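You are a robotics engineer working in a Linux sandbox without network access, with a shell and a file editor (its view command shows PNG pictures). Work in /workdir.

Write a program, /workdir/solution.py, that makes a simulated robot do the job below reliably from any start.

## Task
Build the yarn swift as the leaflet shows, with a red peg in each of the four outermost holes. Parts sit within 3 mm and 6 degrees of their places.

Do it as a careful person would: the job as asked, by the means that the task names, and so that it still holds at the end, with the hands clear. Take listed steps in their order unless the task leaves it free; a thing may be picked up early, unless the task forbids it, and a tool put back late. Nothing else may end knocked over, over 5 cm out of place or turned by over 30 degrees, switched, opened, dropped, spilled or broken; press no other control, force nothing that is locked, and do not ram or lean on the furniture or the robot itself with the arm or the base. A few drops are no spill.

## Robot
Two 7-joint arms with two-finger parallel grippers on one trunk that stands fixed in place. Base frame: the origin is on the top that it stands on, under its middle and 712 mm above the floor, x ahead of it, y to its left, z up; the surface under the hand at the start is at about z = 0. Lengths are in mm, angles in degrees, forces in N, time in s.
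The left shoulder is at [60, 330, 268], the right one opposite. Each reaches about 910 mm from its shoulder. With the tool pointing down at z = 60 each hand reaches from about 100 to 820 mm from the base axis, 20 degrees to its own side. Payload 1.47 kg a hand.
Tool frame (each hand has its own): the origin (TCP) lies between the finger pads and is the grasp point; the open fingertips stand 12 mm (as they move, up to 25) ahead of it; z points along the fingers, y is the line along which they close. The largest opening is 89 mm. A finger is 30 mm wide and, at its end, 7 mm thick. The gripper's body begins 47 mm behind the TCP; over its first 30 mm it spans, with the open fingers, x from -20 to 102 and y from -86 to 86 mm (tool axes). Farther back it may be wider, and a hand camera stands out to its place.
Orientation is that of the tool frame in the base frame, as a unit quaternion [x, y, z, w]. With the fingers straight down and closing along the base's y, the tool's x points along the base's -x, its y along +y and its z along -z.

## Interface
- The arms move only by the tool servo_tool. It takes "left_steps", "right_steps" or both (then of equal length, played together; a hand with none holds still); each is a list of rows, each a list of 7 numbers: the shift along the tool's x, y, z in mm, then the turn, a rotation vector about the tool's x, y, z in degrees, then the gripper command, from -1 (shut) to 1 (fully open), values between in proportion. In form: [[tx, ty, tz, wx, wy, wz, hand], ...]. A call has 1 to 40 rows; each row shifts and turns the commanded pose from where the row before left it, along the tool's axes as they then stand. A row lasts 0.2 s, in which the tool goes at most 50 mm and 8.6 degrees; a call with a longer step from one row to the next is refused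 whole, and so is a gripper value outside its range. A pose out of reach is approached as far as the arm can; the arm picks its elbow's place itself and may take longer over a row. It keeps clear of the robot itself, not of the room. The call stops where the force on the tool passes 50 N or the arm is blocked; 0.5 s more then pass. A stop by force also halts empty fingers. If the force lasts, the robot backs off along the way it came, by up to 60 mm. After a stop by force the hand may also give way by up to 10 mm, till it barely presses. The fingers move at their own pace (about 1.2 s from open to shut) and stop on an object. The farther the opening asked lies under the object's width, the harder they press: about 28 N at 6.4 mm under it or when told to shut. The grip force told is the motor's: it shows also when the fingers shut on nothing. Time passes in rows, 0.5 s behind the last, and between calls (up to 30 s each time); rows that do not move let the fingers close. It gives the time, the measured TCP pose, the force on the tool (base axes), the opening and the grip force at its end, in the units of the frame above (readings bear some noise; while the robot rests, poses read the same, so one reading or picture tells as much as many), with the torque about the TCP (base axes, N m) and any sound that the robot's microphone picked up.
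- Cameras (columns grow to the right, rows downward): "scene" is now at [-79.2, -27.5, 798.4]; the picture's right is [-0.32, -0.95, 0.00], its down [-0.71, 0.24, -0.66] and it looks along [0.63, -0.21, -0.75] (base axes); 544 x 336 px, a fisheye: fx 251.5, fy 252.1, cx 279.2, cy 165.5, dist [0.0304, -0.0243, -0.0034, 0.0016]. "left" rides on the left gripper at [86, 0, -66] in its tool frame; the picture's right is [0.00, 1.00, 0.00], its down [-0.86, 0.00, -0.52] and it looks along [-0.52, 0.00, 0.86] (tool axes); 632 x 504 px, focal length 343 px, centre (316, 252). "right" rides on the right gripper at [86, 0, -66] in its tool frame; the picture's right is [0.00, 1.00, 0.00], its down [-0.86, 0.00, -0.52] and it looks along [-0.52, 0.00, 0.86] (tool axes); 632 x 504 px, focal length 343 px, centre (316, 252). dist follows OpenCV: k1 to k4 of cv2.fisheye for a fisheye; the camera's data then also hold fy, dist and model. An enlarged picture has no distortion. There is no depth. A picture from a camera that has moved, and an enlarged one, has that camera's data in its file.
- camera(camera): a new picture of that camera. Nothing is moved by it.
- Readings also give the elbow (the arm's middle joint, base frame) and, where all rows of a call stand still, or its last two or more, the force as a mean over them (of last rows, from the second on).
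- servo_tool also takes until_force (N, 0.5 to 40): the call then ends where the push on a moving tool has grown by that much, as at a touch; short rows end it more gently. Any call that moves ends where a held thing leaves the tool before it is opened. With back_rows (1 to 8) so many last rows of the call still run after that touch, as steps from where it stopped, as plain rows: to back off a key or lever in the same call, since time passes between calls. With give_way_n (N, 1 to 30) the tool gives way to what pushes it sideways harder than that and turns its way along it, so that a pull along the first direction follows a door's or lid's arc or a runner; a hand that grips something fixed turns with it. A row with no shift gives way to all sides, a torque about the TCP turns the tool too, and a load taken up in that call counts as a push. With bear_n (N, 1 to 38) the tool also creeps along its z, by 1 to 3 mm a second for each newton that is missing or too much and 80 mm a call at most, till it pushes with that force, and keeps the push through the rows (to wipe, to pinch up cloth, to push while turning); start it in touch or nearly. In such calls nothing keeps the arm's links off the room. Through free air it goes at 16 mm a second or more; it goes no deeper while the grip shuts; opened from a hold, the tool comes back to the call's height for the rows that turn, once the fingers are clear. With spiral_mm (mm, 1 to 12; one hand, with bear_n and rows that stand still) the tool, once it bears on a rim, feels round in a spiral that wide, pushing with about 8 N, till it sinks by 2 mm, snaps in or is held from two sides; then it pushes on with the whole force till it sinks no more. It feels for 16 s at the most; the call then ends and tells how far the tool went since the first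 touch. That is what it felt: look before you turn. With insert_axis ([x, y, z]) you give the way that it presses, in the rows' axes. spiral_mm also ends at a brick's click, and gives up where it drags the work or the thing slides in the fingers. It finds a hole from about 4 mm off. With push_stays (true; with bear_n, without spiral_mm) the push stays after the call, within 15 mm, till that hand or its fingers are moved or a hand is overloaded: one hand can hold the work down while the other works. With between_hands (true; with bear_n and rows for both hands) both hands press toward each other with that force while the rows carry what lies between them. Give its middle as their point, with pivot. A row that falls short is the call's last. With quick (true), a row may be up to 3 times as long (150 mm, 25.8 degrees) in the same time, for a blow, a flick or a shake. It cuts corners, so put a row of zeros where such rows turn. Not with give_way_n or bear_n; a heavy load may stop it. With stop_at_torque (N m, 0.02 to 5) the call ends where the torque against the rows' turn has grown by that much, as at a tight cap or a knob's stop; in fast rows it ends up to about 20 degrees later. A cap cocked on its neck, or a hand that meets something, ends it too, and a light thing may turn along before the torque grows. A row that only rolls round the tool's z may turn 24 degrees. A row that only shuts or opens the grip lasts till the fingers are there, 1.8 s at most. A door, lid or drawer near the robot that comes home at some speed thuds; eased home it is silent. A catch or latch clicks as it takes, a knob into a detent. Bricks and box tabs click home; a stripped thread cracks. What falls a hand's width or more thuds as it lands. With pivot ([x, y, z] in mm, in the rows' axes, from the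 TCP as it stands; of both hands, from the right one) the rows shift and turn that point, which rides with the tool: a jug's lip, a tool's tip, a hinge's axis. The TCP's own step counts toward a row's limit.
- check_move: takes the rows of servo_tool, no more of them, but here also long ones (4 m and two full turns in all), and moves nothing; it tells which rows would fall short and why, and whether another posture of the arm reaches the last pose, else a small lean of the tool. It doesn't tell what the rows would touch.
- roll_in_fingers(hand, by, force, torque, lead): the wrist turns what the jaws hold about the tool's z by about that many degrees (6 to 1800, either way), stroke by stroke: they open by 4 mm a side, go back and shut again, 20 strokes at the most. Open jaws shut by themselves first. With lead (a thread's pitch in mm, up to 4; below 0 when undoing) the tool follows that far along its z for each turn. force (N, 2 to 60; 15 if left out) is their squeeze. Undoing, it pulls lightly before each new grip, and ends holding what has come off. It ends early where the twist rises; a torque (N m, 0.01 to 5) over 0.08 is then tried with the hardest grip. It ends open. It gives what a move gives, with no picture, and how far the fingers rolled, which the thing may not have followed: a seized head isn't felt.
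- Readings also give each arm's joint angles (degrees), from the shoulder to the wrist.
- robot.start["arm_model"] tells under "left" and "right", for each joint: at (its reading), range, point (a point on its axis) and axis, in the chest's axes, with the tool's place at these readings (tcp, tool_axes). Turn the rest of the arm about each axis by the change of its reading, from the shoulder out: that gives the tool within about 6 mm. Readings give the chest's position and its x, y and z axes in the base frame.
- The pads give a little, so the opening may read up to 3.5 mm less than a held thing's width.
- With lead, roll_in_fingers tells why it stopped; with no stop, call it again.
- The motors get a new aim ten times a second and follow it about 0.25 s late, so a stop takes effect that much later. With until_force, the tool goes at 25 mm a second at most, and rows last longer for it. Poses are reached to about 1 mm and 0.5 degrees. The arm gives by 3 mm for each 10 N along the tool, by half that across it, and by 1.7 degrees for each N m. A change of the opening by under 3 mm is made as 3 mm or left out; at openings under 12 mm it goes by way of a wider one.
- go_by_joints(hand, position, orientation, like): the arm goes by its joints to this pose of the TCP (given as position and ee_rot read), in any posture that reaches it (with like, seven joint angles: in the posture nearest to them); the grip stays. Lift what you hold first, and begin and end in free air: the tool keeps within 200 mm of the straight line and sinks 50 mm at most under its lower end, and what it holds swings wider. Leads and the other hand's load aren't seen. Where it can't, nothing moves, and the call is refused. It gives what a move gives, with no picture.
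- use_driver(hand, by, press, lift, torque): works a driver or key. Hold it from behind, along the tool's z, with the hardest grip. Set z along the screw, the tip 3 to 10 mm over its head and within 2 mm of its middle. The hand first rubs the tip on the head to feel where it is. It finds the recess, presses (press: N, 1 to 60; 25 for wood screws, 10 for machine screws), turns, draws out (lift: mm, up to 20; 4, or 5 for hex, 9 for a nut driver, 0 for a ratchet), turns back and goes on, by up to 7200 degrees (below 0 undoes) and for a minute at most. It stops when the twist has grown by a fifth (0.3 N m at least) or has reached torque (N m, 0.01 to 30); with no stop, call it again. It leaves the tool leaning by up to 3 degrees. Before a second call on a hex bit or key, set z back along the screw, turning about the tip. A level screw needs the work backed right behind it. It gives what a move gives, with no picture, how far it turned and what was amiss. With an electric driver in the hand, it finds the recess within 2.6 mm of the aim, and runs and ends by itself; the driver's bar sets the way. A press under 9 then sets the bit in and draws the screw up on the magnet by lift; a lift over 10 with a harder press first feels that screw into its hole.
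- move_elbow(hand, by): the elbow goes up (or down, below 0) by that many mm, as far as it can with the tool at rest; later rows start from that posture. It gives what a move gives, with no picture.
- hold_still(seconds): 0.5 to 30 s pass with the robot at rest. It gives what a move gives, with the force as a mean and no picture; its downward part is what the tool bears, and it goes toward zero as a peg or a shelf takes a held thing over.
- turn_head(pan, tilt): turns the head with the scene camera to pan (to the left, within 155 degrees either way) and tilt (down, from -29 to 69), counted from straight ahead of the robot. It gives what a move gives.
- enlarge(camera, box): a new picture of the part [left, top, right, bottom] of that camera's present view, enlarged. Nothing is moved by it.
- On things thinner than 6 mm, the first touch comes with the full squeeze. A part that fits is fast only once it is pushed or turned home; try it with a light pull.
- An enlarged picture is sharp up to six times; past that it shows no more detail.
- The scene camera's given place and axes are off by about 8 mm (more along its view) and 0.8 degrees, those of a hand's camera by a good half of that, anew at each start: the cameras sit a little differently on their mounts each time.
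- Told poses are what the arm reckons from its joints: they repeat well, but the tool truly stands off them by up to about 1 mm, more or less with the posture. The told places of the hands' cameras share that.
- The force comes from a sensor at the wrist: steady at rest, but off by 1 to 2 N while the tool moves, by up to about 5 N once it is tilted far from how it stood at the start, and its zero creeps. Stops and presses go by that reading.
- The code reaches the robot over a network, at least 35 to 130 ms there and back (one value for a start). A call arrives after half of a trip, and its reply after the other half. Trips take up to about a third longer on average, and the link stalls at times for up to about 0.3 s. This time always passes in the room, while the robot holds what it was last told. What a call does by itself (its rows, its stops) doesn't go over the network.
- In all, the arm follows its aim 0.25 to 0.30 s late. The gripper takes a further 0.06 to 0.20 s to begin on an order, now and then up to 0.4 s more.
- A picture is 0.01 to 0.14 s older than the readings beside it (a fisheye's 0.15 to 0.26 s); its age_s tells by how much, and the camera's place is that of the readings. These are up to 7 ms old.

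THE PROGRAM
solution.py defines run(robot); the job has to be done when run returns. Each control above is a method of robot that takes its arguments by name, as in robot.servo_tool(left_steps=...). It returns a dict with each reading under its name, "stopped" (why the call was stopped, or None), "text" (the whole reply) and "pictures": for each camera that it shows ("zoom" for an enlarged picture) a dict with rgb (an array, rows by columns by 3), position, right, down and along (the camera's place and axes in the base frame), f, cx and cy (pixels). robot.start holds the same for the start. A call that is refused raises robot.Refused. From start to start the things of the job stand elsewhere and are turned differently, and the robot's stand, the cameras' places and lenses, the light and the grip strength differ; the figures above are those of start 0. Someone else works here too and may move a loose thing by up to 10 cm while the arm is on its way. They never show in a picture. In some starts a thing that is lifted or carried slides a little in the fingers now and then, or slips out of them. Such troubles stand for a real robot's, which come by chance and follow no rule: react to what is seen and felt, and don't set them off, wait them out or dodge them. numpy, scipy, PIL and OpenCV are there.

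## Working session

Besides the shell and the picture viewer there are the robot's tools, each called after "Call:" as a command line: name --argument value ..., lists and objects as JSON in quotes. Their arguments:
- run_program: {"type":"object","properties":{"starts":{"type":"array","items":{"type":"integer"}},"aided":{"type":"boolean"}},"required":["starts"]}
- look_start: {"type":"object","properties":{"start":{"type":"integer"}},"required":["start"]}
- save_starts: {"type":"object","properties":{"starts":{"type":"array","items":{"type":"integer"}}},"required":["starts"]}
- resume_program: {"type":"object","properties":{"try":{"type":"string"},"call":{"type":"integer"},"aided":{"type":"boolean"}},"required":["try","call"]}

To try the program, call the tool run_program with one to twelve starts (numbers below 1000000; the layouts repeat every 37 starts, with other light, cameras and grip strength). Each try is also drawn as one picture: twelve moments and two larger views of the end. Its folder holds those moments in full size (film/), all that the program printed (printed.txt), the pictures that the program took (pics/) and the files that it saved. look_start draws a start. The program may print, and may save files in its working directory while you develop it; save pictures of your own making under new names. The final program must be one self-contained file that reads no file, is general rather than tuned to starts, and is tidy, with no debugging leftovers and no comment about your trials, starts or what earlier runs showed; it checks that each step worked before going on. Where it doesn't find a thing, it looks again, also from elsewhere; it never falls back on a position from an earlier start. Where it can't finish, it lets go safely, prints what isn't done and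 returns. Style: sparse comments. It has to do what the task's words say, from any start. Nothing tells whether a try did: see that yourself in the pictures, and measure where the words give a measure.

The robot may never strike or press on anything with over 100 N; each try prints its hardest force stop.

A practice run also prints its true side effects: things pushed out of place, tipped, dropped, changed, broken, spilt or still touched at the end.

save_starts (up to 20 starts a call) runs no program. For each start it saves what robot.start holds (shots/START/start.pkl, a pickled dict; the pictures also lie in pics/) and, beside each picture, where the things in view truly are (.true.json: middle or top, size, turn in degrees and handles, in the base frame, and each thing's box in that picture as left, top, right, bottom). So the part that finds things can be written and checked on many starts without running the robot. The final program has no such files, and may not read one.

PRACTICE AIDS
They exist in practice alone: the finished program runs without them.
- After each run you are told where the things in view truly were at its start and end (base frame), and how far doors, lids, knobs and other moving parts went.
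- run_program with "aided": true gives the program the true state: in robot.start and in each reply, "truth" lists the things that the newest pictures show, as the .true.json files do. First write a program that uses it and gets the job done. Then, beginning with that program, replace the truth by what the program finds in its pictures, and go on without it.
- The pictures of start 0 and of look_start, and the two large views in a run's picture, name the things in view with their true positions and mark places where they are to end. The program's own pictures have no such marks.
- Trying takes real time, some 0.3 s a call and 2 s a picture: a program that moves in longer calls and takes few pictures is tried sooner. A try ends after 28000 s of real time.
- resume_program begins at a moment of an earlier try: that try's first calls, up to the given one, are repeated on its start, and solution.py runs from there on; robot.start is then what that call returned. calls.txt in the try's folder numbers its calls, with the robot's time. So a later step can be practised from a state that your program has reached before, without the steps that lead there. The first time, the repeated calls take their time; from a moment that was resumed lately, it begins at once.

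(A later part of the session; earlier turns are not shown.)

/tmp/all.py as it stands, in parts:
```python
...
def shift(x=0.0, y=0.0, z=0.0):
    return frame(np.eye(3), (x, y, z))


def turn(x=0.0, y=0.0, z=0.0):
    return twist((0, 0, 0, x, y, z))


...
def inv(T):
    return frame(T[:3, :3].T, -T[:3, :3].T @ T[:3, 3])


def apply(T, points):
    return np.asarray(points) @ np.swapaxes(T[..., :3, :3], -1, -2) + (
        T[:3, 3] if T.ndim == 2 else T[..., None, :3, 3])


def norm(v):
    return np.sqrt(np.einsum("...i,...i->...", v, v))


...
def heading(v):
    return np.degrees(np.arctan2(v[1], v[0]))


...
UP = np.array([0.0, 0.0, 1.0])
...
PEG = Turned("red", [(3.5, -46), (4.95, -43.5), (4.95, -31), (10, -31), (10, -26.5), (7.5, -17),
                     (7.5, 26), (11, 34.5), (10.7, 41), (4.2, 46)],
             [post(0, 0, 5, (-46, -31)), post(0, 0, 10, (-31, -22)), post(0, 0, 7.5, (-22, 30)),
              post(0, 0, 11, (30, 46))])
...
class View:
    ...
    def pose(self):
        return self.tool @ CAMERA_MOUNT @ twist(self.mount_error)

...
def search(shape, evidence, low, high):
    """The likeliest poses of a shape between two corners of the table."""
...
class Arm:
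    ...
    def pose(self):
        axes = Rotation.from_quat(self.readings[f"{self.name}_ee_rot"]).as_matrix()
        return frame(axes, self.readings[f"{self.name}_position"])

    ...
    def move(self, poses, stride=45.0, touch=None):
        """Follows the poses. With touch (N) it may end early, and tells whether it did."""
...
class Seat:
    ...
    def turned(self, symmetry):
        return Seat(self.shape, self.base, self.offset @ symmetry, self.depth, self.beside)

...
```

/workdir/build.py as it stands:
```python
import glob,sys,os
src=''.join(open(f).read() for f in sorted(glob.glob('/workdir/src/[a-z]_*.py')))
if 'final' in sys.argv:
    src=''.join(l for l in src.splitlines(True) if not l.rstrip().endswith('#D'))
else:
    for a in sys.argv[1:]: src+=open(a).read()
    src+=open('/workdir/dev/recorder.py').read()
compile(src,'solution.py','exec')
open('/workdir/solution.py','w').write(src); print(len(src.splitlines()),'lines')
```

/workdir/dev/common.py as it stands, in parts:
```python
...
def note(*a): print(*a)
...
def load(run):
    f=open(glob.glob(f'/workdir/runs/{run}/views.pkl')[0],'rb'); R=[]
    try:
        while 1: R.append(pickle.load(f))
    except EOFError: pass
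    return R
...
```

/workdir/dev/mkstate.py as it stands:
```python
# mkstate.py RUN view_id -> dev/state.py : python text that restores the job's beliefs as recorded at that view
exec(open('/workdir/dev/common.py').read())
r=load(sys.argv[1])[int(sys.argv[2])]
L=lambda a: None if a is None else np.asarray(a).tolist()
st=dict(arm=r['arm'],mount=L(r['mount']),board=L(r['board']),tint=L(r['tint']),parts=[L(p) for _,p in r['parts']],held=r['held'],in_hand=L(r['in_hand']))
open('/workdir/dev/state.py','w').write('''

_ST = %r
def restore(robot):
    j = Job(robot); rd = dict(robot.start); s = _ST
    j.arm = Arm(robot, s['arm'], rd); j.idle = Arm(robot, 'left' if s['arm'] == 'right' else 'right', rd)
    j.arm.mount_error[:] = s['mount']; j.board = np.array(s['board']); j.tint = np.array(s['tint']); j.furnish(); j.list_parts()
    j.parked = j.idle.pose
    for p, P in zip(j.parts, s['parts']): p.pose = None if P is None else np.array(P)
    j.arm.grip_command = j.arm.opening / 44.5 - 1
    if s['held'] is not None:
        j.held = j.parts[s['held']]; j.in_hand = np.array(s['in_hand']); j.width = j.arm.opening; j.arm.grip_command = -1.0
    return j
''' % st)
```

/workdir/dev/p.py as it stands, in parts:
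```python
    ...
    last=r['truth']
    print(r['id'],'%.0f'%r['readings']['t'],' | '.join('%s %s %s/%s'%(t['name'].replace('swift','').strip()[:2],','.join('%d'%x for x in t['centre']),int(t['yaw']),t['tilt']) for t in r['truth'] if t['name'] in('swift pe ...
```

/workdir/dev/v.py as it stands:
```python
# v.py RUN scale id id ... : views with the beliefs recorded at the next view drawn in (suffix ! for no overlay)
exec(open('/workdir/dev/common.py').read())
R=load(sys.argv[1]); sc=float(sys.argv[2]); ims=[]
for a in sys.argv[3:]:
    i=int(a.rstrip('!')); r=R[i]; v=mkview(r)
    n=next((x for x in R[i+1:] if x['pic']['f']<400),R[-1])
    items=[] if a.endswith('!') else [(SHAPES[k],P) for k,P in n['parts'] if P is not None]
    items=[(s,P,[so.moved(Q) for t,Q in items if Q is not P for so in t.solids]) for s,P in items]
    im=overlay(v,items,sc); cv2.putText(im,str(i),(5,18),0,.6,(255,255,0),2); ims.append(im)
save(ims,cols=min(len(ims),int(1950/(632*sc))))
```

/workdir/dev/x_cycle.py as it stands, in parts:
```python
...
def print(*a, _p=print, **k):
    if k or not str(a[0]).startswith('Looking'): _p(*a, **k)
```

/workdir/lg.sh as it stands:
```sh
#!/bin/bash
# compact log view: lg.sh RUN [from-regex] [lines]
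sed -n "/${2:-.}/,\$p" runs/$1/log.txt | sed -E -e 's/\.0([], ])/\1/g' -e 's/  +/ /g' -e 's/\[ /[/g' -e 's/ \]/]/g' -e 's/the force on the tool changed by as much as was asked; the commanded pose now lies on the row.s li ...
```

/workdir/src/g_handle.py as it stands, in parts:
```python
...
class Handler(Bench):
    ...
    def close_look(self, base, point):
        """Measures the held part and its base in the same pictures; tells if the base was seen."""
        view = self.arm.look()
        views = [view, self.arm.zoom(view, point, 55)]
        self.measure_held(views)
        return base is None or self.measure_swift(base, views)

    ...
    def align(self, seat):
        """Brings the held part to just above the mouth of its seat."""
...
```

```bash
cd /workdir; for s in 3 4 7 8 9 10; do echo == $s; W=135 ./lg.sh 026_start$s "===== peg" 5000 | grep -E "started|thud|BUILT|CYCLE|TROUBLE|set aside" | sed -E 's/started False/st/' | head -17; done
```

```text
== 3
[247 325] st [0.1 -0.3 10.2] [0. -0.2 10.3 -0.1 -0.1 0.]
[276 355] st [0.2 -0.3 10.9] [0. -0.1 10.4 -0.2 -0.3 -0.5]
[278 358] .servo_tool None thud thud [400.8 -466 205] [-0.1 0.2 0.1] 32.8
[280 358] TROUBLE the peg isn't where it was put
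[325 409] st [0.2 -0.1 10.7] [0.4 -0.3 10.5 0.2 0.2 0.]
[360 445] st [0.2 -0.4 11.3] [0.1 -0.4 10.6 0.1 -0.2 -0.2]
[362 449] .servo_tool None thud [167 -234.9 203.1] [-0.1 0.8 0.5] 32.8
[364 449] TROUBLE the peg isn't where it was put
[433 555] st [-0.5 0.2 11.8] [-0.5 0.1 10.6 0.2 0.1 0.1]
[437 558] TROUBLE the peg isn't where it was put
[463 600] TROUBLE the fingers didn't shut on what they were to take
[536 705] st [-0.3 -0.3 8.1] [-0.4 -0.5 10.3 0.2 -0.1 0.2]
[540 709] TROUBLE the peg isn't where it was put
[603 783] set aside peg
[603 783] set aside peg
[734 961] BUILT [('plain arm' 'T [285 -351 61] 146.0/0 e[-0.3 0.2 0.1]') ('teal arm' 'T [285 -351 61] -124.0/1 e[-0.3 0.4 -0.4]') ('peg
[734 961] CYCLE 0
== 4
[228 312] st [0.2 0.1 10.4] [0. 0.4 10.8 -0.4 -0.2 -0.1]
[257 345] st [0.3 -0.1 11.] [0. 0.1 10.5 -0.3 -0.4 0.]
[289 382] st [0.5 -0.2 10.8] [0.2 0.2 10.4 -0.4 -0.4 0.3]
[290 384] .servo_tool None thud [168.2 -233.5 144.8] [0.3 0 0.5] 32.8
[293 386] TROUBLE the peg isn't where it was put
[324 431] set aside peg
[378 527] st [-0.4 0.2 15.1] [-0.4 0.1 10.3 0.3 0.2 0.1]
[382 531] TROUBLE the peg isn't where it was put
[427 603] set aside teal arm
[456 640] set aside peg
[488 680] set aside peg
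[621 876] TROUBLE the fingers didn't shut on what they were to take
[622 878] .servo_tool None thud [299.8 -183.4 291.9] [-0.9 0.5 3] 0.0
[694 1004] st [0.6 -0.7 12.1] [0.5 -0.5 11.1 -0.2 -0.2 0.]
[726 1038] st [0.1 -0.5 10.1] [-0.1 -0.3 10.3 -0.3 -0.1 -0.3]
== 7
[220 305] st [-0. -0.1 10.] [0. 0.2 10.6 -0.4 0.1 -0.1]
[224 309] TROUBLE the peg isn't where it was put
[293 416] st [0.5 -0.2 10.9] [0.2 -0.1 10.2 -0.2 -0.4 0.]
[325 451] st [0.1 -0. 10.9] [-0.1 0.3 10.6 -0.4 -0.2 -0.3]
[327 455] .servo_tool None thud [400.7 -466.6 204.1] [-0.9 0.5 0.2] 32.8
[329 455] TROUBLE the peg isn't where it was put
[463 651] st [0.3 -0.4 8.2] [0.4 -0.4 10.2 -0. 0.1 0.4]
[467 655] TROUBLE the peg isn't where it was put
[482 673] set aside peg
[482 673] set aside peg
[509 717] st [0.1 0. 13.2] [-0.2 0.1 10.9 -0.1 -0.4 0.4]
[514 722] set aside peg
[514 722] set aside peg
[538 757] st [0.1 -0.6 12.] [0.2 -0.1 10.3 -0.6 -0.1 -0.2]
[539 759] .servo_tool None thud thud [414.7 -449.5 144.7] [-0.5 1.1 0.6] 32.8
[542 761] TROUBLE the peg isn't where it was put
[557 778] set aside peg
== 8
[255 345] st [0.5 0.4 9.5] [0.3 0.5 10.3 -0.2 -0.3 0.2]
[284 376] st [0.3 -0.3 10.6] [0. -0.4 10.1 0.1 -0.3 0.1]
[313 410] st [0.1 -0.2 10.5] [0.1 -0.2 10.2 -0. 0. 0.1]
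[342 443] st [0.5 -0.7 9.6] [0.3 -0.8 10.3 0. -0.3 0.7]
[346 447] TROUBLE the peg isn't where it was put
[439 565] set aside peg
[454 587] set aside peg
[454 587] BUILT [('plain arm' 'T [287 -300 61] 133.0/0 e[-0. 0.4 -0.2]') ('teal arm' 'T [287 -300 61] 42.0/0 e[0. 0.3 -0.1]') ('peg' 'T
[454 587] CYCLE 0
[478 614] st [-0.1 0.4 9.5] [0.1 0.6 10.2 -0.3 0.3 0.1]
[479 615] .servo_tool None thud [398.1 -419.9 144] [-0.1 0 0.2] 32.7
[482 617] TROUBLE the peg isn't where it was put
[575 757] st [0.1 -0.1 9.3] [0.1 -0.1 9.8 0. -0.1 -0.1]
[580 762] set aside peg
[650 858] st [0.3 0.3 7.7] [0.7 -1.5 10.9 2.2 0.3 0.7]
[655 864] set aside peg
[670 883] set aside peg
== 9
[271 368] st [0.7 -1.1 13.2] [0.5 -1. 11.3 -0.2 -0.2 -0.2]
[275 372] TROUBLE the peg isn't where it was put
[298 401] set aside peg
[322 432] st [-0.1 -0.4 9.5] [-0.2 -0.3 11.1 -0.2 -0. 0.1]
[326 436] TROUBLE the peg isn't where it was put
[341 453] set aside peg
[395 544] st [-0.1 -0.5 13.2] [-0.2 -0.3 10.4 -0.3 -0.3 0.1]
[424 574] st [-0. 0.3 13.8] [-0.2 -0.3 10.4 0.7 -0.3 -0.]
[428 578] TROUBLE the peg isn't where it was put
[451 611] set aside peg
[505 694] st [-0.1 -0. 12.9] [0. 0.3 10.2 -0.4 0.3 0.2]
[510 699] set aside peg
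[534 730] st [-0.3 -0.1 10.7] [-0.2 -0.2 10.4 0.1 0.2 0.2]
[539 736] set aside peg
[575 778] st [0.8 0.2 11.6] [0.4 0.2 10.4 -0. -0.6 0.2]
[580 783] set aside peg
[595 803] set aside peg
== 10
[287 370] st [0. -0.3 10.7] [0.1 -0.1 10.5 -0.3 0.1 0.2]
[316 401] st [0.3 0.1 10.9] [0.2 0.4 10.5 -0.4 -0.2 -0.]
[320 404] TROUBLE the peg isn't where it was put
[335 421] set aside peg
[351 449] TROUBLE r15 LEFT THE TOOL 
[391 500] st [0.4 -0.2 10.1] [0.3 -0.2 10.5 -0.1 -0.1 0.6]
[395 503] TROUBLE the peg isn't where it was put
[410 520] set aside peg
[434 556] st [-0.4 -1.3 11.4] [-0.4 -1.2 10.4 -0.1 -0. 0.2]
[443 562] st [-0.1 -0.8 12.6] [-0.1 -0.8 11.1 -0. -0. -0.4]
[475 593] st [0.1 0.3 10.5] [-0. 0.2 10.3 0.1 -0.2 0.3]
[480 598] set aside peg
[550 687] set aside peg
[605 761] BUILT [('plain arm' 'T [285 250 61] -45.0/0 e[0. -0.8 -0.]') ('teal arm' 'T [285 250 61] 45.0/0 e[0.1 -1.1 -0.2]') ('peg' 'T 
[605 761] CYCLE 0
[635 792] st [0.1 0.6 10.4] [0.1 0.1 10.4 -0.2 -0.2 0.1]
[639 795] TROUBLE the peg isn't where it was put
```

```bash
cd /workdir && cat > dev/q.py <<'E'
# q.py RUN...: true state before and after each peg release
exec(open('/workdir/dev/common.py').read())
import re
for run in sys.argv[1:]:
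    R=load(run); L=open(f'/workdir/runs/{run}/log.txt').read().splitlines(); last=None; n=0
    for l in L:
        m=re.search(r'locate peg \[(\d+)',l)
        if m: last=int(m[1])
        if ' started ' in l and n<5:
            n+=1
            a,b=R[last],R[last+2]; tool=a['tool'][:3,3]
            def s(r):
                T=[t for t in r['truth'] if t['name']=='swift peg']; T=sorted(T,key=lambda t:norm(np.array(t['centre'])-tool+(0,0,33)))[:1]
                return ' '.join('%s %s %s/%s'%(t['name'].replace('swift','').strip()[:2],','.join('%d'%x for x in t['centre']),int(t['yaw']),t['tilt']) for t in T+[t for t in r['truth'] if 'swift arm' in t['name']])
            print(run[4:],last,re.sub(' +',' ',l[l.index('False')+5:].split(']')[0]),'|',s(a),'->',s(b))
E
python dev/q.py 026_start{3,4,7,8,9,10}; python dev/v.py 026_start7 0.75 95 96 97 98
```

```text
start3 109  [ 0.1 -0.3 10.2 | pe 401,-233,111 -15/0 pl 285,-350,61 135/0 te 285,-350,61 -135/0 -> pe 401,-232,101 -12/1 pl 285,-350,61 135/0 te 285,-350,61 -135/1
start3 123  [ 0.2 -0.3 10.9 | pe 401,-466,111 -75/1 pl 285,-350,61 135/0 te 285,-350,61 -135/1 -> pe 345,-665,53 -90/0 pl 285,-350,61 136/0 te 285,-349,61 -134/1
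start3 145  [ 0.2 -0.1 10.7 | pe 404,-464,111 -59/0 pl 285,-349,61 136/0 te 285,-349,61 -134/1 -> pe 404,-464,101 -65/0 pl 285,-349,61 136/0 te 285,-349,61 -134/1
start3 163  [ 0.2 -0.4 11.3 | pe 166,-236,112 1/0 pl 285,-349,61 136/0 te 285,-349,61 -134/1 -> pe 195,-272,80 -22/89 pl 285,-349,61 140/0 te 285,-349,61 -130/0
start3 189  [-0.5 0.2 11.8 | pe 391,-223,111 -103/0 pl 285,-349,61 140/0 te 285,-349,61 -130/0 -> pe 404,-278,25 160/71 pl 283,-354,61 147/0 te 283,-354,61 -123/1
start4 107  [ 0.2 0.1 10.4 | pe 401,-233,111 -15/1 pl 286,-350,61 135/0 te 286,-350,61 45/0 -> pe 401,-232,101 -28/0 pl 285,-350,61 135/0 te 285,-350,61 46/0
start4 121  [ 0.3 -0.1 11.  | pe 402,-466,111 -74/1 pl 285,-350,61 135/0 te 285,-350,61 46/0 -> pe 403,-466,101 -75/0 pl 285,-350,61 135/0 te 285,-350,61 46/0
start4 137  [ 0.5 -0.2 10.8 | pe 168,-234,112 15/1 pl 285,-350,61 135/0 te 285,-350,61 46/0 -> pe 140,-228,17 -4/89 pl 284,-347,61 128/0 te 284,-348,61 38/1
start4 171  [-0.4 0.2 15.1 | pe 385,-477,111 174/1 pl 284,-347,61 127/1 te 284,-348,61 38/1 -> pe 396,-512,16 162/89 pl 282,-351,61 111/0 te 281,-351,63 22/7
start4 301  [ 0.6 -0.7 12.1 | pe 401,-464,110 -108/1 pl 284,-349,61 -45/0 te 284,-349,61 45/0 -> pe 401,-465,101 -109/0 pl 284,-349,61 -45/0 te 284,-349,61 45/0
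start7 101  [-0. -0.1 10.  | pe 401,-233,111 -15/1 pl 285,-349,61 -45/0 te 285,-350,61 45/0 -> pe 302,-10,16 -42/89 pl 287,-349,61 -46/0 te 287,-349,61 45/0
start7 127  [ 0.5 -0.2 10.9 | pe 403,-233,111 -26/1 pl 287,-349,61 -46/0 te 287,-349,61 45/0 -> pe 404,-233,101 -23/0 pl 287,-349,61 -46/0 te 287,-349,61 45/0
start7 143  [ 0.1 -0. 10.9 | pe 401,-466,111 -76/1 pl 287,-349,61 -46/0 te 287,-349,61 45/0 -> pe 357,-483,17 48/89 pl 287,-349,61 -38/0 te 287,-349,61 52/0
start7 193  [ 0.3 -0.4 8.2 | pe 390,-219,111 -136/0 pl 287,-349,61 -38/0 te 287,-349,61 52/0 -> pe 379,-283,17 160/89 pl 284,-351,61 -37/0 te 284,-351,61 52/0
start7 213  [ 0.1 0. 13.2 | pe 384,-221,111 -7/0 pl 284,-351,61 -37/0 te 284,-351,61 52/1 -> pe 384,-221,101 -7/0 pl 284,-351,61 -37/0 te 284,-351,61 53/0
start8 113  [0.5 0.4 9.5 | pe 402,-184,111 -15/0 pl 286,-300,61 135/0 te 285,-300,61 45/0 -> pe 408,-187,101 43/0 pl 286,-299,61 133/0 te 286,-299,61 43/0
start8 127  [ 0.3 -0.3 10.6 | pe 397,-421,111 -77/0 pl 286,-299,61 133/0 te 286,-299,61 43/0 -> pe 398,-421,101 -71/0 pl 286,-299,61 133/0 te 286,-299,61 43/0
start8 141  [ 0.1 -0.2 10.5 | pe 175,-178,111 13/0 pl 287,-299,61 133/0 te 286,-299,61 43/1 -> pe 175,-178,101 13/0 pl 287,-299,61 133/0 te 286,-299,61 43/0
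start8 155  [ 0.5 -0.7 9.6 | pe 164,-410,111 -77/0 pl 287,-299,61 133/0 te 287,-299,61 42/1 -> pe 151,-402,108 -140/24 pl 287,-300,61 133/0 te 287,-300,61 42/0
start8 210  [-0.1 0.4 9.5 | pe 398,-420,111 -41/1 pl 287,-299,61 133/0 te 287,-300,61 42/0 -> pe 345,-434,17 -11/89 pl 285,-300,61 135/0 te 285,-300,61 45/0
start9 121  [ 0.7 -1.1 13.2 | pe 402,-234,112 -18/0 pl 285,-350,61 135/0 te 284,-351,61 -135/1 -> pe 387,-289,16 142/89 pl 283,-352,61 133/0 te 283,-352,61 -137/1
start9 143  [-0.1 -0.4 9.5 | pe 403,-239,112 -32/0 pl 283,-352,61 133/0 te 283,-352,61 -137/1 -> pe 387,-289,16 142/89 pl 286,-349,61 133/0 te 286,-348,61 -137/1
start9 169  [-0.1 -0.5 13.2 | pe 406,-235,111 -155/0 pl 286,-349,61 133/0 te 286,-348,61 -137/1 -> pe 407,-233,92 -155/3 pl 286,-349,61 133/0 te 286,-348,61 -137/3
start9 183  [-0. 0.3 13.8 | pe 405,-236,111 -155/1 pl 286,-349,61 133/0 te 286,-348,61 -136/1 -> pe 387,-289,16 142/89 pl 286,-349,61 134/0 te 286,-348,61 -136/1
start9 213  [-0.1 -0. 12.9 | pe 405,-235,111 13/0 pl 285,-349,61 134/0 te 286,-348,61 -136/1 -> pe 409,-246,103 -6/1 pl 283,-351,61 130/0 te 283,-351,61 -140/1
start10 135  [ 0. -0.3 10.7 | pe 400,366,111 -30/0 pl 284,249,61 -45/0 te 284,249,61 45/0 -> pe 400,366,101 -33/0 pl 284,249,61 -45/0 te 284,249,61 45/0
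start10 149  [ 0.3 0.1 10.9 | pe 401,134,111 -75/0 pl 284,249,61 -45/0 te 284,249,61 45/0 -> pe 401,53,14 -162/94 pl 285,249,61 -45/0 te 285,249,61 45/1
start10 177  [ 0.4 -0.2 10.1 | pe 402,133,111 -59/0 pl 285,249,61 -45/0 te 285,249,61 45/0 -> pe 409,229,15 -179/89 pl 286,250,61 -45/0 te 285,250,61 45/0
start10 195  [-0.4 -1.3 11.4 | pe 401,132,111 -60/0 pl 286,249,61 -45/0 te 285,250,61 45/0 -> pe 401,132,124 -60/0 pl 286,249,61 -45/0 te 285,250,61 45/0
start10 201  [-0.1 -0.8 12.6 | pe 402,133,111 -61/0 pl 286,250,61 -45/0 te 285,250,61 45/0 -> pe 402,133,101 -58/0 pl 286,250,61 -45/0 te 285,250,61 45/0
```

View /workdir/pics/a.png

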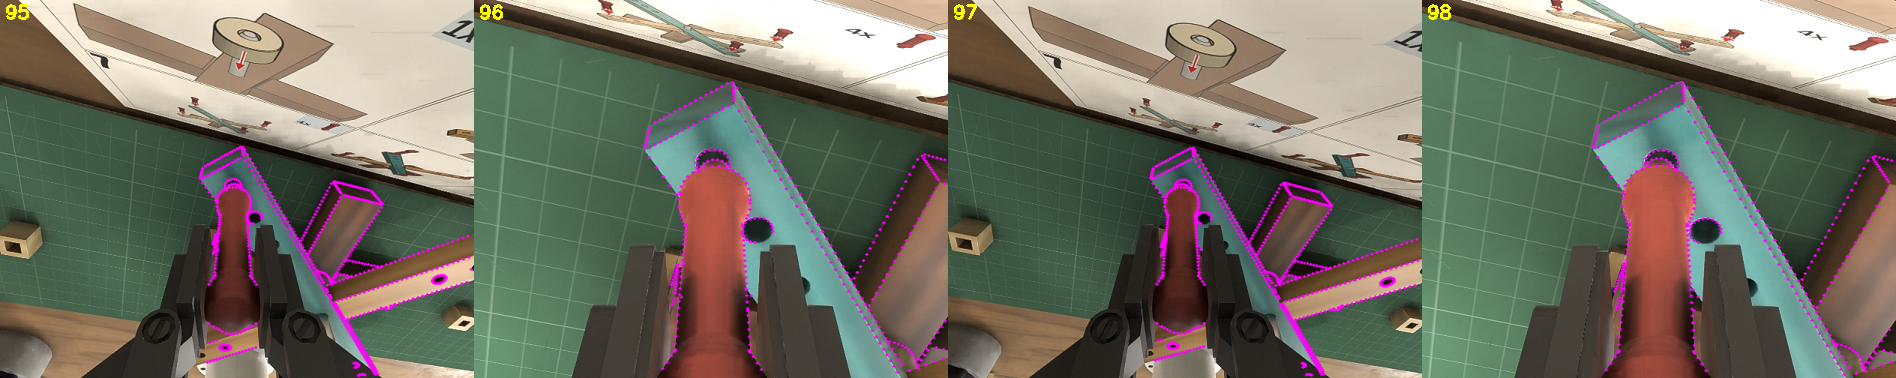

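```bash
cd /workdir && ./lg.sh 022_start22 "===== peg" 400 | grep -E "=====|align|lowered|locate peg" | cut -c1-110 | sed -n 22,40p
```

```text
[323 371] align [0.3 0.8 -27.1] 0.5
[326 374] locate peg [131 132] 1 0.93 [-0. -0. -0.1 0.1 -0. -0.] T [168 -132 118] 0.0/0 e[-0.3 -0.3 -0.6]
[326 374] align [-0.3 -0.8 0.9] 0.5
[329 377] locate peg [133 134] 1 0.89 [-0. -0. 0. 0. 0. -0.] T [168 -133 120] 0.0/0 e[-0.4 0. -1.]
[329 377] align [0.2 0. -0.5] 0.2
[332 382] locate peg [135 136] 1 0.97 [0.1 0.2 0.1 -0. -0.1 -0.] T [168 -133 102] 0.0/0 e[-0.5 -0.1 -0.9]
[332 382] lowered False [-0.2 -0.3 0.] [0.7 -0.7 0.3 0. 0. -0.1]
[336 386] locate peg [137 138] 1 0.95 [-0.1 -0.2 -0.4 0.2 -0. 0.1] T [168 -133 101] 1.0/0 e[-0.5 -0. -1.]
[337 388] ===== peg
[343 395] locate peg [139 140] 1 0.94 [0.4 0.4 -0.1 0.5 0. 0.] T [255 -565 53] -90.0/0 e[-0.1 0.2 0.]
[346 398] locate peg [139 140 141 142] 1 0.95 [-0. 0. 0.1 0.1 0. 0.] T [255 -565 53] -90.0/0 e[-0.1 0.3 0.2]
[351 405] locate peg [143 144] 1 0.94 [-0.4 0.2 -0.5 -0.5 0.6 -0.] T [255 -564 98] -90.0/0 e[-0.2 -0.1 -0.]
[355 409] locate peg [145 146] 1 0.91 [0.2 -0.1 0.3 0.3 0.3 0.] T [403 -365 145] -45.0/0 e[-0.2 -0.1 -0.3]
[355 409] align [-1.1 0.5 -26.4] 0.4
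[358 412] locate peg [147 148] 1 0.92 [-0. 0.1 -0.1 0. -0.2 0.] T [402 -364 118] -45.0/1 e[-0. -0.5 0.]
[358 412] align [-0.4 0. 0.3] 0.3
[361 418] locate peg [149 150] 1 0.93 [0.2 -0.1 0.1 -0.2 -0.4 -0.] T [402 -364 101] -45.0/1 e[-0.2 -0.2 -0.6]
[361 418] lowered False [-0.5 0.3 -0.6] [0.4 -0.3 0.2 -0.5 0. 0.2]
[364 419] locate peg [151 152] 1 0.95 [0. 0. 0.1 0.1 0.1 0.] T [401 -365 101] -45.0/1 e[-0.1 -0.5 -0.3]
```

```bash
cd /workdir && python dev/mkstate.py 022_start22 149; cat > dev/x_k.py <<'E'

def run(robot):
    j = restore(robot); arm = j.arm; part = j.held
    seat = min(j.holes, key=lambda h: norm(h.pose[:3, 3] - part.centre))
    seat = seat.turned(turn(z=heading((inv(seat.pose) @ part.pose)[:, 0])))
    def state():
        r = robot.camera(camera=arm.name); T = r['truth']
        opp = [t['centre'] for t in T if t['name'] == 'swift peg' and norm(np.array(t['centre']) - (168, -133, 101)) < 40]
        me = [t['centre'] for t in T if t['name'] == 'swift peg' and norm(np.array(t['centre']) - (402, -364, 110)) < 30]
        return '%d:%s' % (116 - me[0][2], '%d' % (opp[0][2] - 101) if opp else '?')
    for dx, dy in ((0, 0), (0.8, 0), (-0.8, 0), (0, 0.8), (0, -0.8), (1.4, 0), (0, 1.4), (-1, -1)):
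        j.align(seat)
        start = arm.pose; off = seat.base.pose[:3, :3] @ (dx, dy, 0); out = []
        for z in (3, 5, 7, 9, 11, 14, 17):
            arm.readings.pop('heard', None)
            arm.move([shift(*off - z * UP) @ start], stride=2, touch=4)
            if z == 3:
                j.close_look(seat.base, seat.pose[:3, 3] - 20 * UP)
                tip = apply(inv(seat.base.pose) @ part.pose, -PEG.half[2] * Z) - seat.offset[:3, 3]
            out.append(state() + '/%.1f' % arm.readings['right_contact_force'][2] + (arm.readings.get('heard') or ''))
        arm.move([shift(*off) @ start], stride=2)
        print((dx, dy), tip[:2], *out, 'up', state())
E
python build.py dev/state.py dev/x_k.py
```

```text
1861 lines
```

Call:
resume_program --try "022_start22" --call 358 --aided true

```text
start 22: the program ran to its end; ended at 537 s after 175 calls; force stops 0; side effects: swift peg1 is still touched; picture: runs/027_start22/film.png
truly, at the start (base frame, mm): swift cross foot middle [353.0, 107.0, 18.0], turned -178.0 degrees; swift spindle middle [255.0, 50.0, 50.0], turned -90.0 degrees; swift collar middle [186.0, -147.0, 17.0], turned -118.0 degrees; plain swift arm middle [77.0, -63.0, 12.0], turned -102.0 degrees; teal swift arm middle [162.0, -492.0, 15.0], turned -91.0 degrees; swift peg middle [255.0, -480.0, 53.0], turned -90.0 degrees; swift peg middle [255.0, -565.0, 53.0], turned -90.0 degrees; swift peg middle [345.0, -565.0, 53.0], turned -90.0 degrees; jute pouch middle [635.0, 7.0, 310.0], turned -90.0 degrees; twine roll middle [623.0, -233.0, 246.0], turned -90.0 degrees; twine roll middle [623.0, -233.0, 322.0], turned -90.0 degrees; yarn swift leaflet middle [510.0, -250.0, 133.0], turned -90.0 degrees; twine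 roll middle [623.0, -297.0, 246.0], turned -90.0 degrees; big clear tub middle [623.0, -297.0, 296.0], turned -90.0 degrees; twine roll middle [623.0, -297.0, 322.0], turned -90.0 degrees; big tub lid middle [623.0, -297.0, 394.0], turned -90.0 degrees
truly, at the end (base frame, mm): swift cross foot middle [285.0, -250.0, 18.0], turned -180.0 degrees; plain swift arm middle [284.0, -250.0, 61.0], turned 136.0 degrees; teal swift arm middle [284.0, -250.0, 61.0], turned 46.0 degrees; swift peg middle [401.0, -53.0, 14.0], turned -30.0 degrees; swift peg middle [403.0, -363.0, 119.0], turned -42.0 degrees; swift peg middle [165.0, -136.0, 101.0], turned 0.0 degrees; swift peg middle [345.0, -565.0, 53.0], turned -90.0 degrees; yarn swift leaflet middle [510.0, -250.0, 133.0], turned -90.0 degrees; swift bottom foot middle [285.0, -250.0, 18.0], turned -90.0 degrees; swift project board middle [265.0, -250.0, 14.0], turned -90.0 degrees; twine roll middle [623.0, -361.0, 246.0], turned -90.0 degrees; twine roll middle [623.0, -297.0, 246.0], turned -90.0 degrees; big clear tub middle [623.0, -297.0, 296.0], turned -90.0 degrees; twine roll middle [623.0, -233.0, 246.0], turned -90.0 degrees; twine roll middle [623.0, -361.0, 322.0], turned -90.0 degrees; twine roll middle [623.0, -297.0, 322.0], turned -90.0 degrees
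truly, parts that move: left socket flap turns from 0 (shut) to 95 (open) degrees: -0 at the start, -0 to -0 on the way, -0 at the end
(0, 0) [-0.2 -0.2] 1:?/0.5 2:?/0.7 5:?/0.5 7:?/0.7 9:?/0.2 11:?/0.0 15:?/0.1 up -3:?
(0.8, 0) [ 1.5 -0. ] 1:?/0.2 2:?/0.0 4:?/0.5 7:?/0.1 9:?/0.2 11:?/0.7 15:?/0.2 up -2:?
(-0.8, 0) [-1.  0.] -1:?/0.2 0:?/0.2 4:?/0.3 5:?/0.4 7:?/0.8 10:?/0.5 13:?/0.5 up -4:?
(0, 0.8) [-0.   0.4] 0:?/0.4 2:?/0.4 3:?/0.6 5:?/0.4 8:?/0.3 11:?/0.6 14:?/0.5 up -3:?
(0, -0.8) [ 0.6 -0.9] 0:?/1.0 1:?/1.1 3:?/0.3 5:?/0.8 7:?/0.5 11:?/0.6 13:?/1.0 up -4:?
(1.4, 0) [0.7 0.8] -1:?/0.3 1:?/0.7 3:?/1.2 4:?/0.6 7:?/0.6 10:?/0.7 13:?/0.7 up -4:?
(0, 1.4) [-0.5  1.3] -1:?/0.4 2:?/0.4 4:?/0.1 5:?/0.3 7:?/0.5 10:?/0.4 14:?/0.8 up -4:?
(-1, -1) [-1.5 -0.8] 0:?/0.3 2:?/0.8 5:?/0.9 6:?/0.9 8:?/0.6thud 11:?/0.5 14:?/0.9 up -3:?
```

```bash
cd /workdir && python - <<'E'
s=open('dev/x_k.py').read()
s=s.replace("r = robot.camera(camera=arm.name); T","r = robot.camera(camera='scene'); T").replace("    def state","    robot.turn_head(pan=-30, tilt=58)\n    def state")
s=s.replace("((0, 0), (0.8, 0), (-0.8, 0), (0, 0.8), (0, -0.8), (1.4, 0), (0, 1.4), (-1, -1))","((0, 0), (0.8, 0), (-0.8, 0), (0, 0.8), (0, -0.8), (1.4, 0), (0, 1.4), (-1, -1), (0, 0), (-1.4, 0), (0, 0))")
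s=s.replace(" + '/%.1f' % arm.readings['right_contact_force'][2]","")
open('dev/x_k.py','w').write(s)
E
python build.py dev/state.py dev/x_k.py
```

```text
1862 lines
```

Call:
resume_program --try "022_start22" --call 358 --aided true

```text
start 22: the program ran to its end; ended at 565 s after 215 calls; force stops 0; side effects: swift peg1 is still touched; picture: runs/028_start22/film.png
truly, at the start (base frame, mm): swift cross foot middle [353.0, 107.0, 18.0], turned -178.0 degrees; swift spindle middle [255.0, 50.0, 50.0], turned -90.0 degrees; swift collar middle [186.0, -147.0, 17.0], turned -118.0 degrees; plain swift arm middle [77.0, -63.0, 12.0], turned -102.0 degrees; teal swift arm middle [162.0, -492.0, 15.0], turned -91.0 degrees; swift peg middle [255.0, -480.0, 53.0], turned -90.0 degrees; swift peg middle [255.0, -565.0, 53.0], turned -90.0 degrees; swift peg middle [345.0, -565.0, 53.0], turned -90.0 degrees; jute pouch middle [635.0, 7.0, 310.0], turned -90.0 degrees; twine roll middle [623.0, -233.0, 246.0], turned -90.0 degrees; twine roll middle [623.0, -233.0, 322.0], turned -90.0 degrees; yarn swift leaflet middle [510.0, -250.0, 133.0], turned -90.0 degrees; twine roll middle [623.0, -297.0, 246.0], turned -90.0 degrees; big clear tub middle [623.0, -297.0, 296.0], turned -90.0 degrees; twine roll middle [623.0, -297.0, 322.0], turned -90.0 degrees; big tub lid middle [623.0, -297.0, 394.0], turned -90.0 degrees
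truly, at the end (base frame, mm): swift cross foot middle [285.0, -250.0, 18.0], turned -180.0 degrees; plain swift arm middle [285.0, -248.0, 61.0], turned 136.0 degrees; teal swift arm middle [285.0, -247.0, 61.0], turned 46.0 degrees; swift peg middle [367.0, -46.0, 17.0], turned 32.0 degrees; swift peg middle [404.0, -361.0, 120.0], turned -42.0 degrees; swift peg middle [166.0, -134.0, 101.0], turned 11.0 degrees; swift peg middle [345.0, -565.0, 53.0], turned -90.0 degrees; yarn swift leaflet middle [510.0, -250.0, 133.0], turned -90.0 degrees; swift bottom foot middle [285.0, -250.0, 18.0], turned -90.0 degrees; swift project board middle [265.0, -250.0, 14.0], turned -90.0 degrees; twine roll middle [623.0, -361.0, 246.0], turned -90.0 degrees; twine roll middle [623.0, -297.0, 246.0], turned -90.0 degrees; big clear tub middle [623.0, -297.0, 296.0], turned -90.0 degrees; twine roll middle [623.0, -233.0, 246.0], turned -90.0 degrees; twine roll middle [623.0, -361.0, 322.0], turned -90.0 degrees; twine roll middle [623.0, -297.0, 322.0], turned -90.0 degrees
(0, 0) [0.4 0.2] 1:0 2:0 5:0 7:0 9:0 12:0 15:0 up -2:0
(0.8, 0) [ 1.1 -0.2] 1:0 3:1 5:0 7:0 9:0 12:0 15:0 up -2:0
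(-0.8, 0) [-0.8 -0.2] 1:0 3:1 5:3 7:0 9:0 12:0 15:0 up -2:0
(0, 0.8) [-0.1  0.9] 1:0 3:0 5:0 6:0 9:0 12:0 15:0 up -2:0
(0, -0.8) [ 0.7 -1.2] 1:0 3:0 5:0 7:0 9:0 11:0 15:0 up -2:0
(1.4, 0) [1.6 0.4] 1:0 3:1 5:0 8:0 9:0 12:0 15:0 up -2:0
(0, 1.4) [-0.3  1.2] -1:0 2:0 3:0 6:0 7:0 11:0 14:0 up -4:0
(-1, -1) [-1.1 -0.9] 0:0 2:1 5:5 6:0 9:0 12:0 14:0 up -3:0
(0, 0) [-0.2 -0. ] 0:0 2:0 3:0 6:0 7:0 10:0 14:0 up -3:0
(-1.4, 0) [-1.  -0.2] 0:0 2:1 4:4 7:0 8:0 11:0 15:0 up -4:0
CRASH seat)
    ~~~~~~~^^^^^^
  File "solution.py", line 1461, in align
    raise Trouble(f"the {part.name} sits too far askew in the fingers")
<run_path>.Trouble: the peg sits too far askew in the fingers
```

```bash
cd /workdir
cat > dev/x_k.py <<'E'

def run(robot):
    j = restore(robot); arm = j.arm; part = j.held
    seat = min(j.holes, key=lambda h: norm(h.pose[:3, 3] - part.centre))
    seat = seat.turned(turn(z=heading((inv(seat.pose) @ part.pose)[:, 0])))
    robot.turn_head(pan=-30, tilt=58)
    def state():
        T = robot.camera(camera='scene')['truth']
        return ' | '.join('%s %s %s/%s' % (t['name'].replace('swift', '').strip()[:2], ','.join('%d' % x for x in t['centre']), int(t['yaw']), t['tilt']) for t in T if t['name'] in ('swift peg', 'plain swift arm', 'swift bottom foot') and t['centre'][1] > -500), sum(t['name'] == 'swift peg' and t['centre'][2] > 90 for t in T)
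    j.align(seat); start = arm.pose; rng = np.random.default_rng(0); R = seat.base.pose[:3, :3]; n0 = state()[1]
    for k in range(40):
        off = R @ (rng.uniform(-0.8, 0.8), rng.uniform(-0.6, 0.6), 0)
        path = [shift(*off + R[:, 0] * 1.6 * (-1) ** i - (3 + d) * UP) @ start for i, d in enumerate(np.arange(0, 6, 0.4))]
        path = [shift(*off) @ start] + path + [shift(*off - 9.5 * UP) @ start, shift(*off - 18.7 * UP) @ start]
        for way in (path, path[::-1]):
            arm.readings.pop('heard', None)
            t = arm.move(way, stride=1.5, touch=5)
            s, n = state()
            note(k, t, s)
            if n < n0:
                print('kick', k, way is path, s); return
    print('no kick')
E
python build.py dev/state.py dev/x_k.py; rm -rf runs/027* runs/028*
```

```text
1861 lines
```

Call:
resume_program --try "022_start22" --call 358 --aided true

```text
start 22: the program ran to its end; ended at 1442 s after 244 calls; force stops 0; side effects: swift peg1 is still touched; picture: runs/029_start22/film.png
truly, at the start (base frame, mm): swift cross foot middle [353.0, 107.0, 18.0], turned -178.0 degrees; swift spindle middle [255.0, 50.0, 50.0], turned -90.0 degrees; swift collar middle [186.0, -147.0, 17.0], turned -118.0 degrees; plain swift arm middle [77.0, -63.0, 12.0], turned -102.0 degrees; teal swift arm middle [162.0, -492.0, 15.0], turned -91.0 degrees; swift peg middle [255.0, -480.0, 53.0], turned -90.0 degrees; swift peg middle [255.0, -565.0, 53.0], turned -90.0 degrees; swift peg middle [345.0, -565.0, 53.0], turned -90.0 degrees; jute pouch middle [635.0, 7.0, 310.0], turned -90.0 degrees; twine roll middle [623.0, -233.0, 246.0], turned -90.0 degrees; twine roll middle [623.0, -233.0, 322.0], turned -90.0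 degrees; yarn swift leaflet middle [510.0, -250.0, 133.0], turned -90.0 degrees; twine roll middle [623.0, -297.0, 246.0], turned -90.0 degrees; big clear tub middle [623.0, -297.0, 296.0], turned -90.0 degrees; twine roll middle [623.0, -297.0, 322.0], turned -90.0 degrees; big tub lid middle [623.0, -297.0, 394.0], turned -90.0 degrees
truly, at the end (base frame, mm): swift cross foot middle [285.0, -250.0, 18.0], turned -180.0 degrees; plain swift arm middle [285.0, -250.0, 61.0], turned 139.0 degrees; teal swift arm middle [285.0, -249.0, 61.0], turned 48.0 degrees; swift peg middle [395.0, -126.0, 100.0], turned -25.0 degrees; swift peg middle [403.0, -365.0, 116.0], turned -41.0 degrees; swift peg middle [162.0, -140.0, 101.0], turned 4.0 degrees; swift peg middle [345.0, -565.0, 53.0], turned -90.0 degrees; yarn swift leaflet middle [510.0, -250.0, 133.0], turned -90.0 degrees; swift bottom foot middle [285.0, -250.0, 18.0], turned -90.0 degrees; swift project board middle [265.0, -250.0, 14.0], turned -90.0 degrees; twine roll middle [623.0, -361.0, 246.0], turned -90.0 degrees; twine roll middle [623.0, -297.0, 246.0], turned -90.0 degrees; big clear tub middle [623.0, -297.0, 296.0], turned -90.0 degrees; twine roll middle [623.0, -233.0, 246.0], turned -90.0 degrees; twine roll middle [623.0, -361.0, 322.0], turned -90.0 degrees; paper towel roll middle [590.0, 533.0, 302.0], turned 90.0 degrees
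no kick
```

```bash
cd /workdir; wc -l runs/029*/log.txt; tail -12 runs/029*/log.txt | cut -c1-170
```

```text
86 runs/029_start22/log.txt
[214 1314] 34 False pl 286,-250,62 138/2 | pe 398,-129,101 -26/2 | pe 402,-364,118 -41/1 | pe 164,-141,108 4/2 | bo 285,-250,18 -90/0
[217 1326] 35 False pl 287,-250,63 138/6 | pe 401,-131,99 -26/6 | pe 403,-364,101 -41/1 | pe 168,-143,120 4/6 | bo 285,-250,18 -90/0
[220 1339] 35 False pl 286,-250,61 139/1 | pe 396,-127,101 -25/1 | pe 404,-364,117 -40/1 | pe 163,-141,105 4/1 | bo 285,-250,18 -90/0
[223 1352] 36 False pl 286,-250,63 139/6 | pe 400,-130,100 -25/6 | pe 403,-364,101 -40/2 | pe 167,-144,119 4/6 | bo 285,-250,18 -90/0
[226 1365] 36 False pl 286,-250,62 139/2 | pe 397,-128,101 -25/1 | pe 403,-364,117 -41/1 | pe 163,-142,106 4/2 | bo 285,-250,18 -90/0
[229 1378] 37 False pl 286,-250,63 139/6 | pe 400,-130,100 -25/6 | pe 402,-364,101 -41/1 | pe 167,-144,120 5/6 | bo 285,-250,18 -90/0
[232 1390] 37 False pl 285,-250,61 139/0 | pe 394,-126,100 -25/1 | pe 402,-365,117 -40/2 | pe 162,-140,101 4/0 | bo 285,-250,18 -90/0
[235 1403] 38 False pl 286,-250,63 139/6 | pe 400,-130,100 -25/6 | pe 403,-364,101 -41/1 | pe 167,-144,120 4/6 | bo 285,-250,18 -90/0
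[238 1416] 38 False pl 286,-250,61 139/1 | pe 396,-127,101 -25/1 | pe 403,-364,117 -40/1 | pe 163,-141,105 4/1 | bo 285,-250,18 -90/0
[241 1429] 39 False pl 286,-250,63 139/6 | pe 400,-130,101 -25/6 | pe 402,-365,101 -40/1 | pe 166,-144,120 5/6 | bo 285,-250,18 -90/0
[244 1442] 39 False pl 285,-250,61 139/0 | pe 395,-126,100 -25/1 | pe 403,-365,116 -41/1 | pe 162,-140,101 4/0 | bo 285,-250,18 -90/0
[244 1442] real 1879 cpu 2 pictures 2
```

```bash
cd /workdir && grep "False" runs/029*/log.txt | cut -d' ' -f3,6,7,10,11,14,15,18,19 | paste - - | cut -c1-200 | awk 'NR<=3 || NR%1==0' | awk '{print $1,$2,$3,$6,$7,$8,"  up:",$11,$12,$15,$16,$17}' | head -30
```

```text
0 285,-249,61 136/0 402,-364,101 -44/1 167,-133,101   up: 285,-249,61 136/0 402,-365,116 -44/1 168,-134,101
1 284,-249,61 136/0 401,-364,102 -44/1 167,-133,101   up: 285,-249,61 136/0 402,-364,117 -44/1 167,-134,101
2 285,-250,61 136/0 403,-364,101 -44/1 167,-135,101   up: 286,-251,61 136/0 403,-364,117 -44/1 167,-136,101
3 285,-250,61 136/0 403,-364,100 -44/1 167,-135,102   up: 285,-250,61 136/0 403,-364,117 -44/1 167,-135,101
4 285,-250,61 136/0 402,-364,101 -43/1 167,-134,101   up: 285,-250,61 136/0 403,-364,116 -43/1 167,-135,101
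5 285,-250,61 136/0 403,-365,101 -43/1 167,-135,101   up: 285,-250,61 136/0 402,-365,117 -43/1 167,-135,101
6 285,-250,61 136/0 403,-365,101 -43/1 167,-135,101   up: 285,-250,61 136/0 403,-365,117 -43/1 167,-135,101
7 285,-250,61 135/0 402,-365,101 -43/1 167,-134,101   up: 286,-250,61 136/0 402,-365,116 -43/1 167,-135,101
8 285,-250,61 136/0 403,-365,101 -43/1 167,-135,101   up: 285,-250,61 136/0 403,-364,117 -43/1 167,-135,101
9 285,-250,61 136/0 402,-364,101 -42/1 167,-134,101   up: 285,-249,61 136/0 402,-364,116 -42/1 166,-135,101
10 284,-249,61 136/0 401,-364,101 -42/1 166,-134,101   up: 285,-250,61 136/0 402,-364,117 -42/1 167,-134,101
11 285,-250,61 136/0 403,-364,101 -42/1 167,-135,101   up: 285,-250,61 136/0 403,-364,117 -42/1 167,-135,101
12 285,-250,61 136/0 403,-364,101 -42/1 167,-135,101   up: 286,-250,61 136/0 403,-364,116 -42/1 167,-135,101
13 285,-250,61 136/0 404,-365,101 -42/1 167,-136,101   up: 286,-251,61 136/0 403,-365,117 -42/1 168,-136,101
14 285,-250,61 136/0 403,-364,101 -42/1 167,-135,102   up: 286,-250,61 135/0 403,-365,118 -42/2 168,-134,101
15 285,-250,61 136/0 402,-364,101 -42/1 167,-134,101   up: 286,-251,61 136/0 403,-365,117 -42/1 168,-136,101
16 285,-249,61 136/0 403,-363,101 -42/1 166,-134,101   up: 285,-249,61 136/0 402,-364,117 -42/1 167,-134,101
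17 285,-250,61 135/0 402,-365,101 -41/1 168,-134,101   up: 285,-250,61 136/0 403,-364,117 -41/1 167,-135,101
18 285,-250,61 136/0 403,-364,101 -42/1 167,-135,101   up: 285,-250,61 136/0 403,-364,117 -41/1 167,-135,101
19 286,-250,61 136/0 403,-364,101 -41/1 167,-136,101   up: 285,-250,61 136/0 403,-364,117 -41/1 167,-135,101
20 285,-249,61 136/0 403,-364,101 -42/1 167,-134,101   up: 286,-250,61 136/0 403,-365,117 -41/1 167,-135,101
21 285,-250,61 136/0 402,-364,100 -41/1 167,-134,102   up: 285,-250,61 136/0 403,-365,116 -41/1 168,-134,101
22 285,-249,61 136/0 403,-363,102 -41/2 166,-135,101   up: 285,-250,61 136/0 403,-364,117 -42/1 166,-136,101
23 285,-249,61 136/0 402,-363,101 -41/1 166,-134,101   up: 286,-250,61 136/0 403,-364,117 -41/1 167,-135,101
24 285,-249,61 136/0 402,-364,101 -41/2 166,-134,101   up: 285,-250,61 136/0 402,-363,116 -41/1 165,-136,101
25 286,-250,63 137/6 403,-365,102 -41/2 170,-140,119   up: 285,-250,61 137/0 402,-365,117 -41/1 164,-137,101
26 287,-251,63 137/6 403,-365,101 -41/1 171,-140,119   up: 285,-250,61 137/0 403,-365,117 -41/2 165,-137,101
27 286,-250,63 137/6 402,-364,102 -41/1 170,-140,119   up: 285,-250,61 137/0 402,-364,116 -41/2 164,-137,101
28 286,-250,63 137/6 403,-364,102 -41/2 169,-141,119   up: 286,-250,62 138/2 403,-364,117 -41/2 165,-139,107
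29 286,-251,63 137/6 402,-365,101 -41/2 169,-142,120   up: 286,-250,62 138/3 402,-364,117 -41/2 165,-140,109
```

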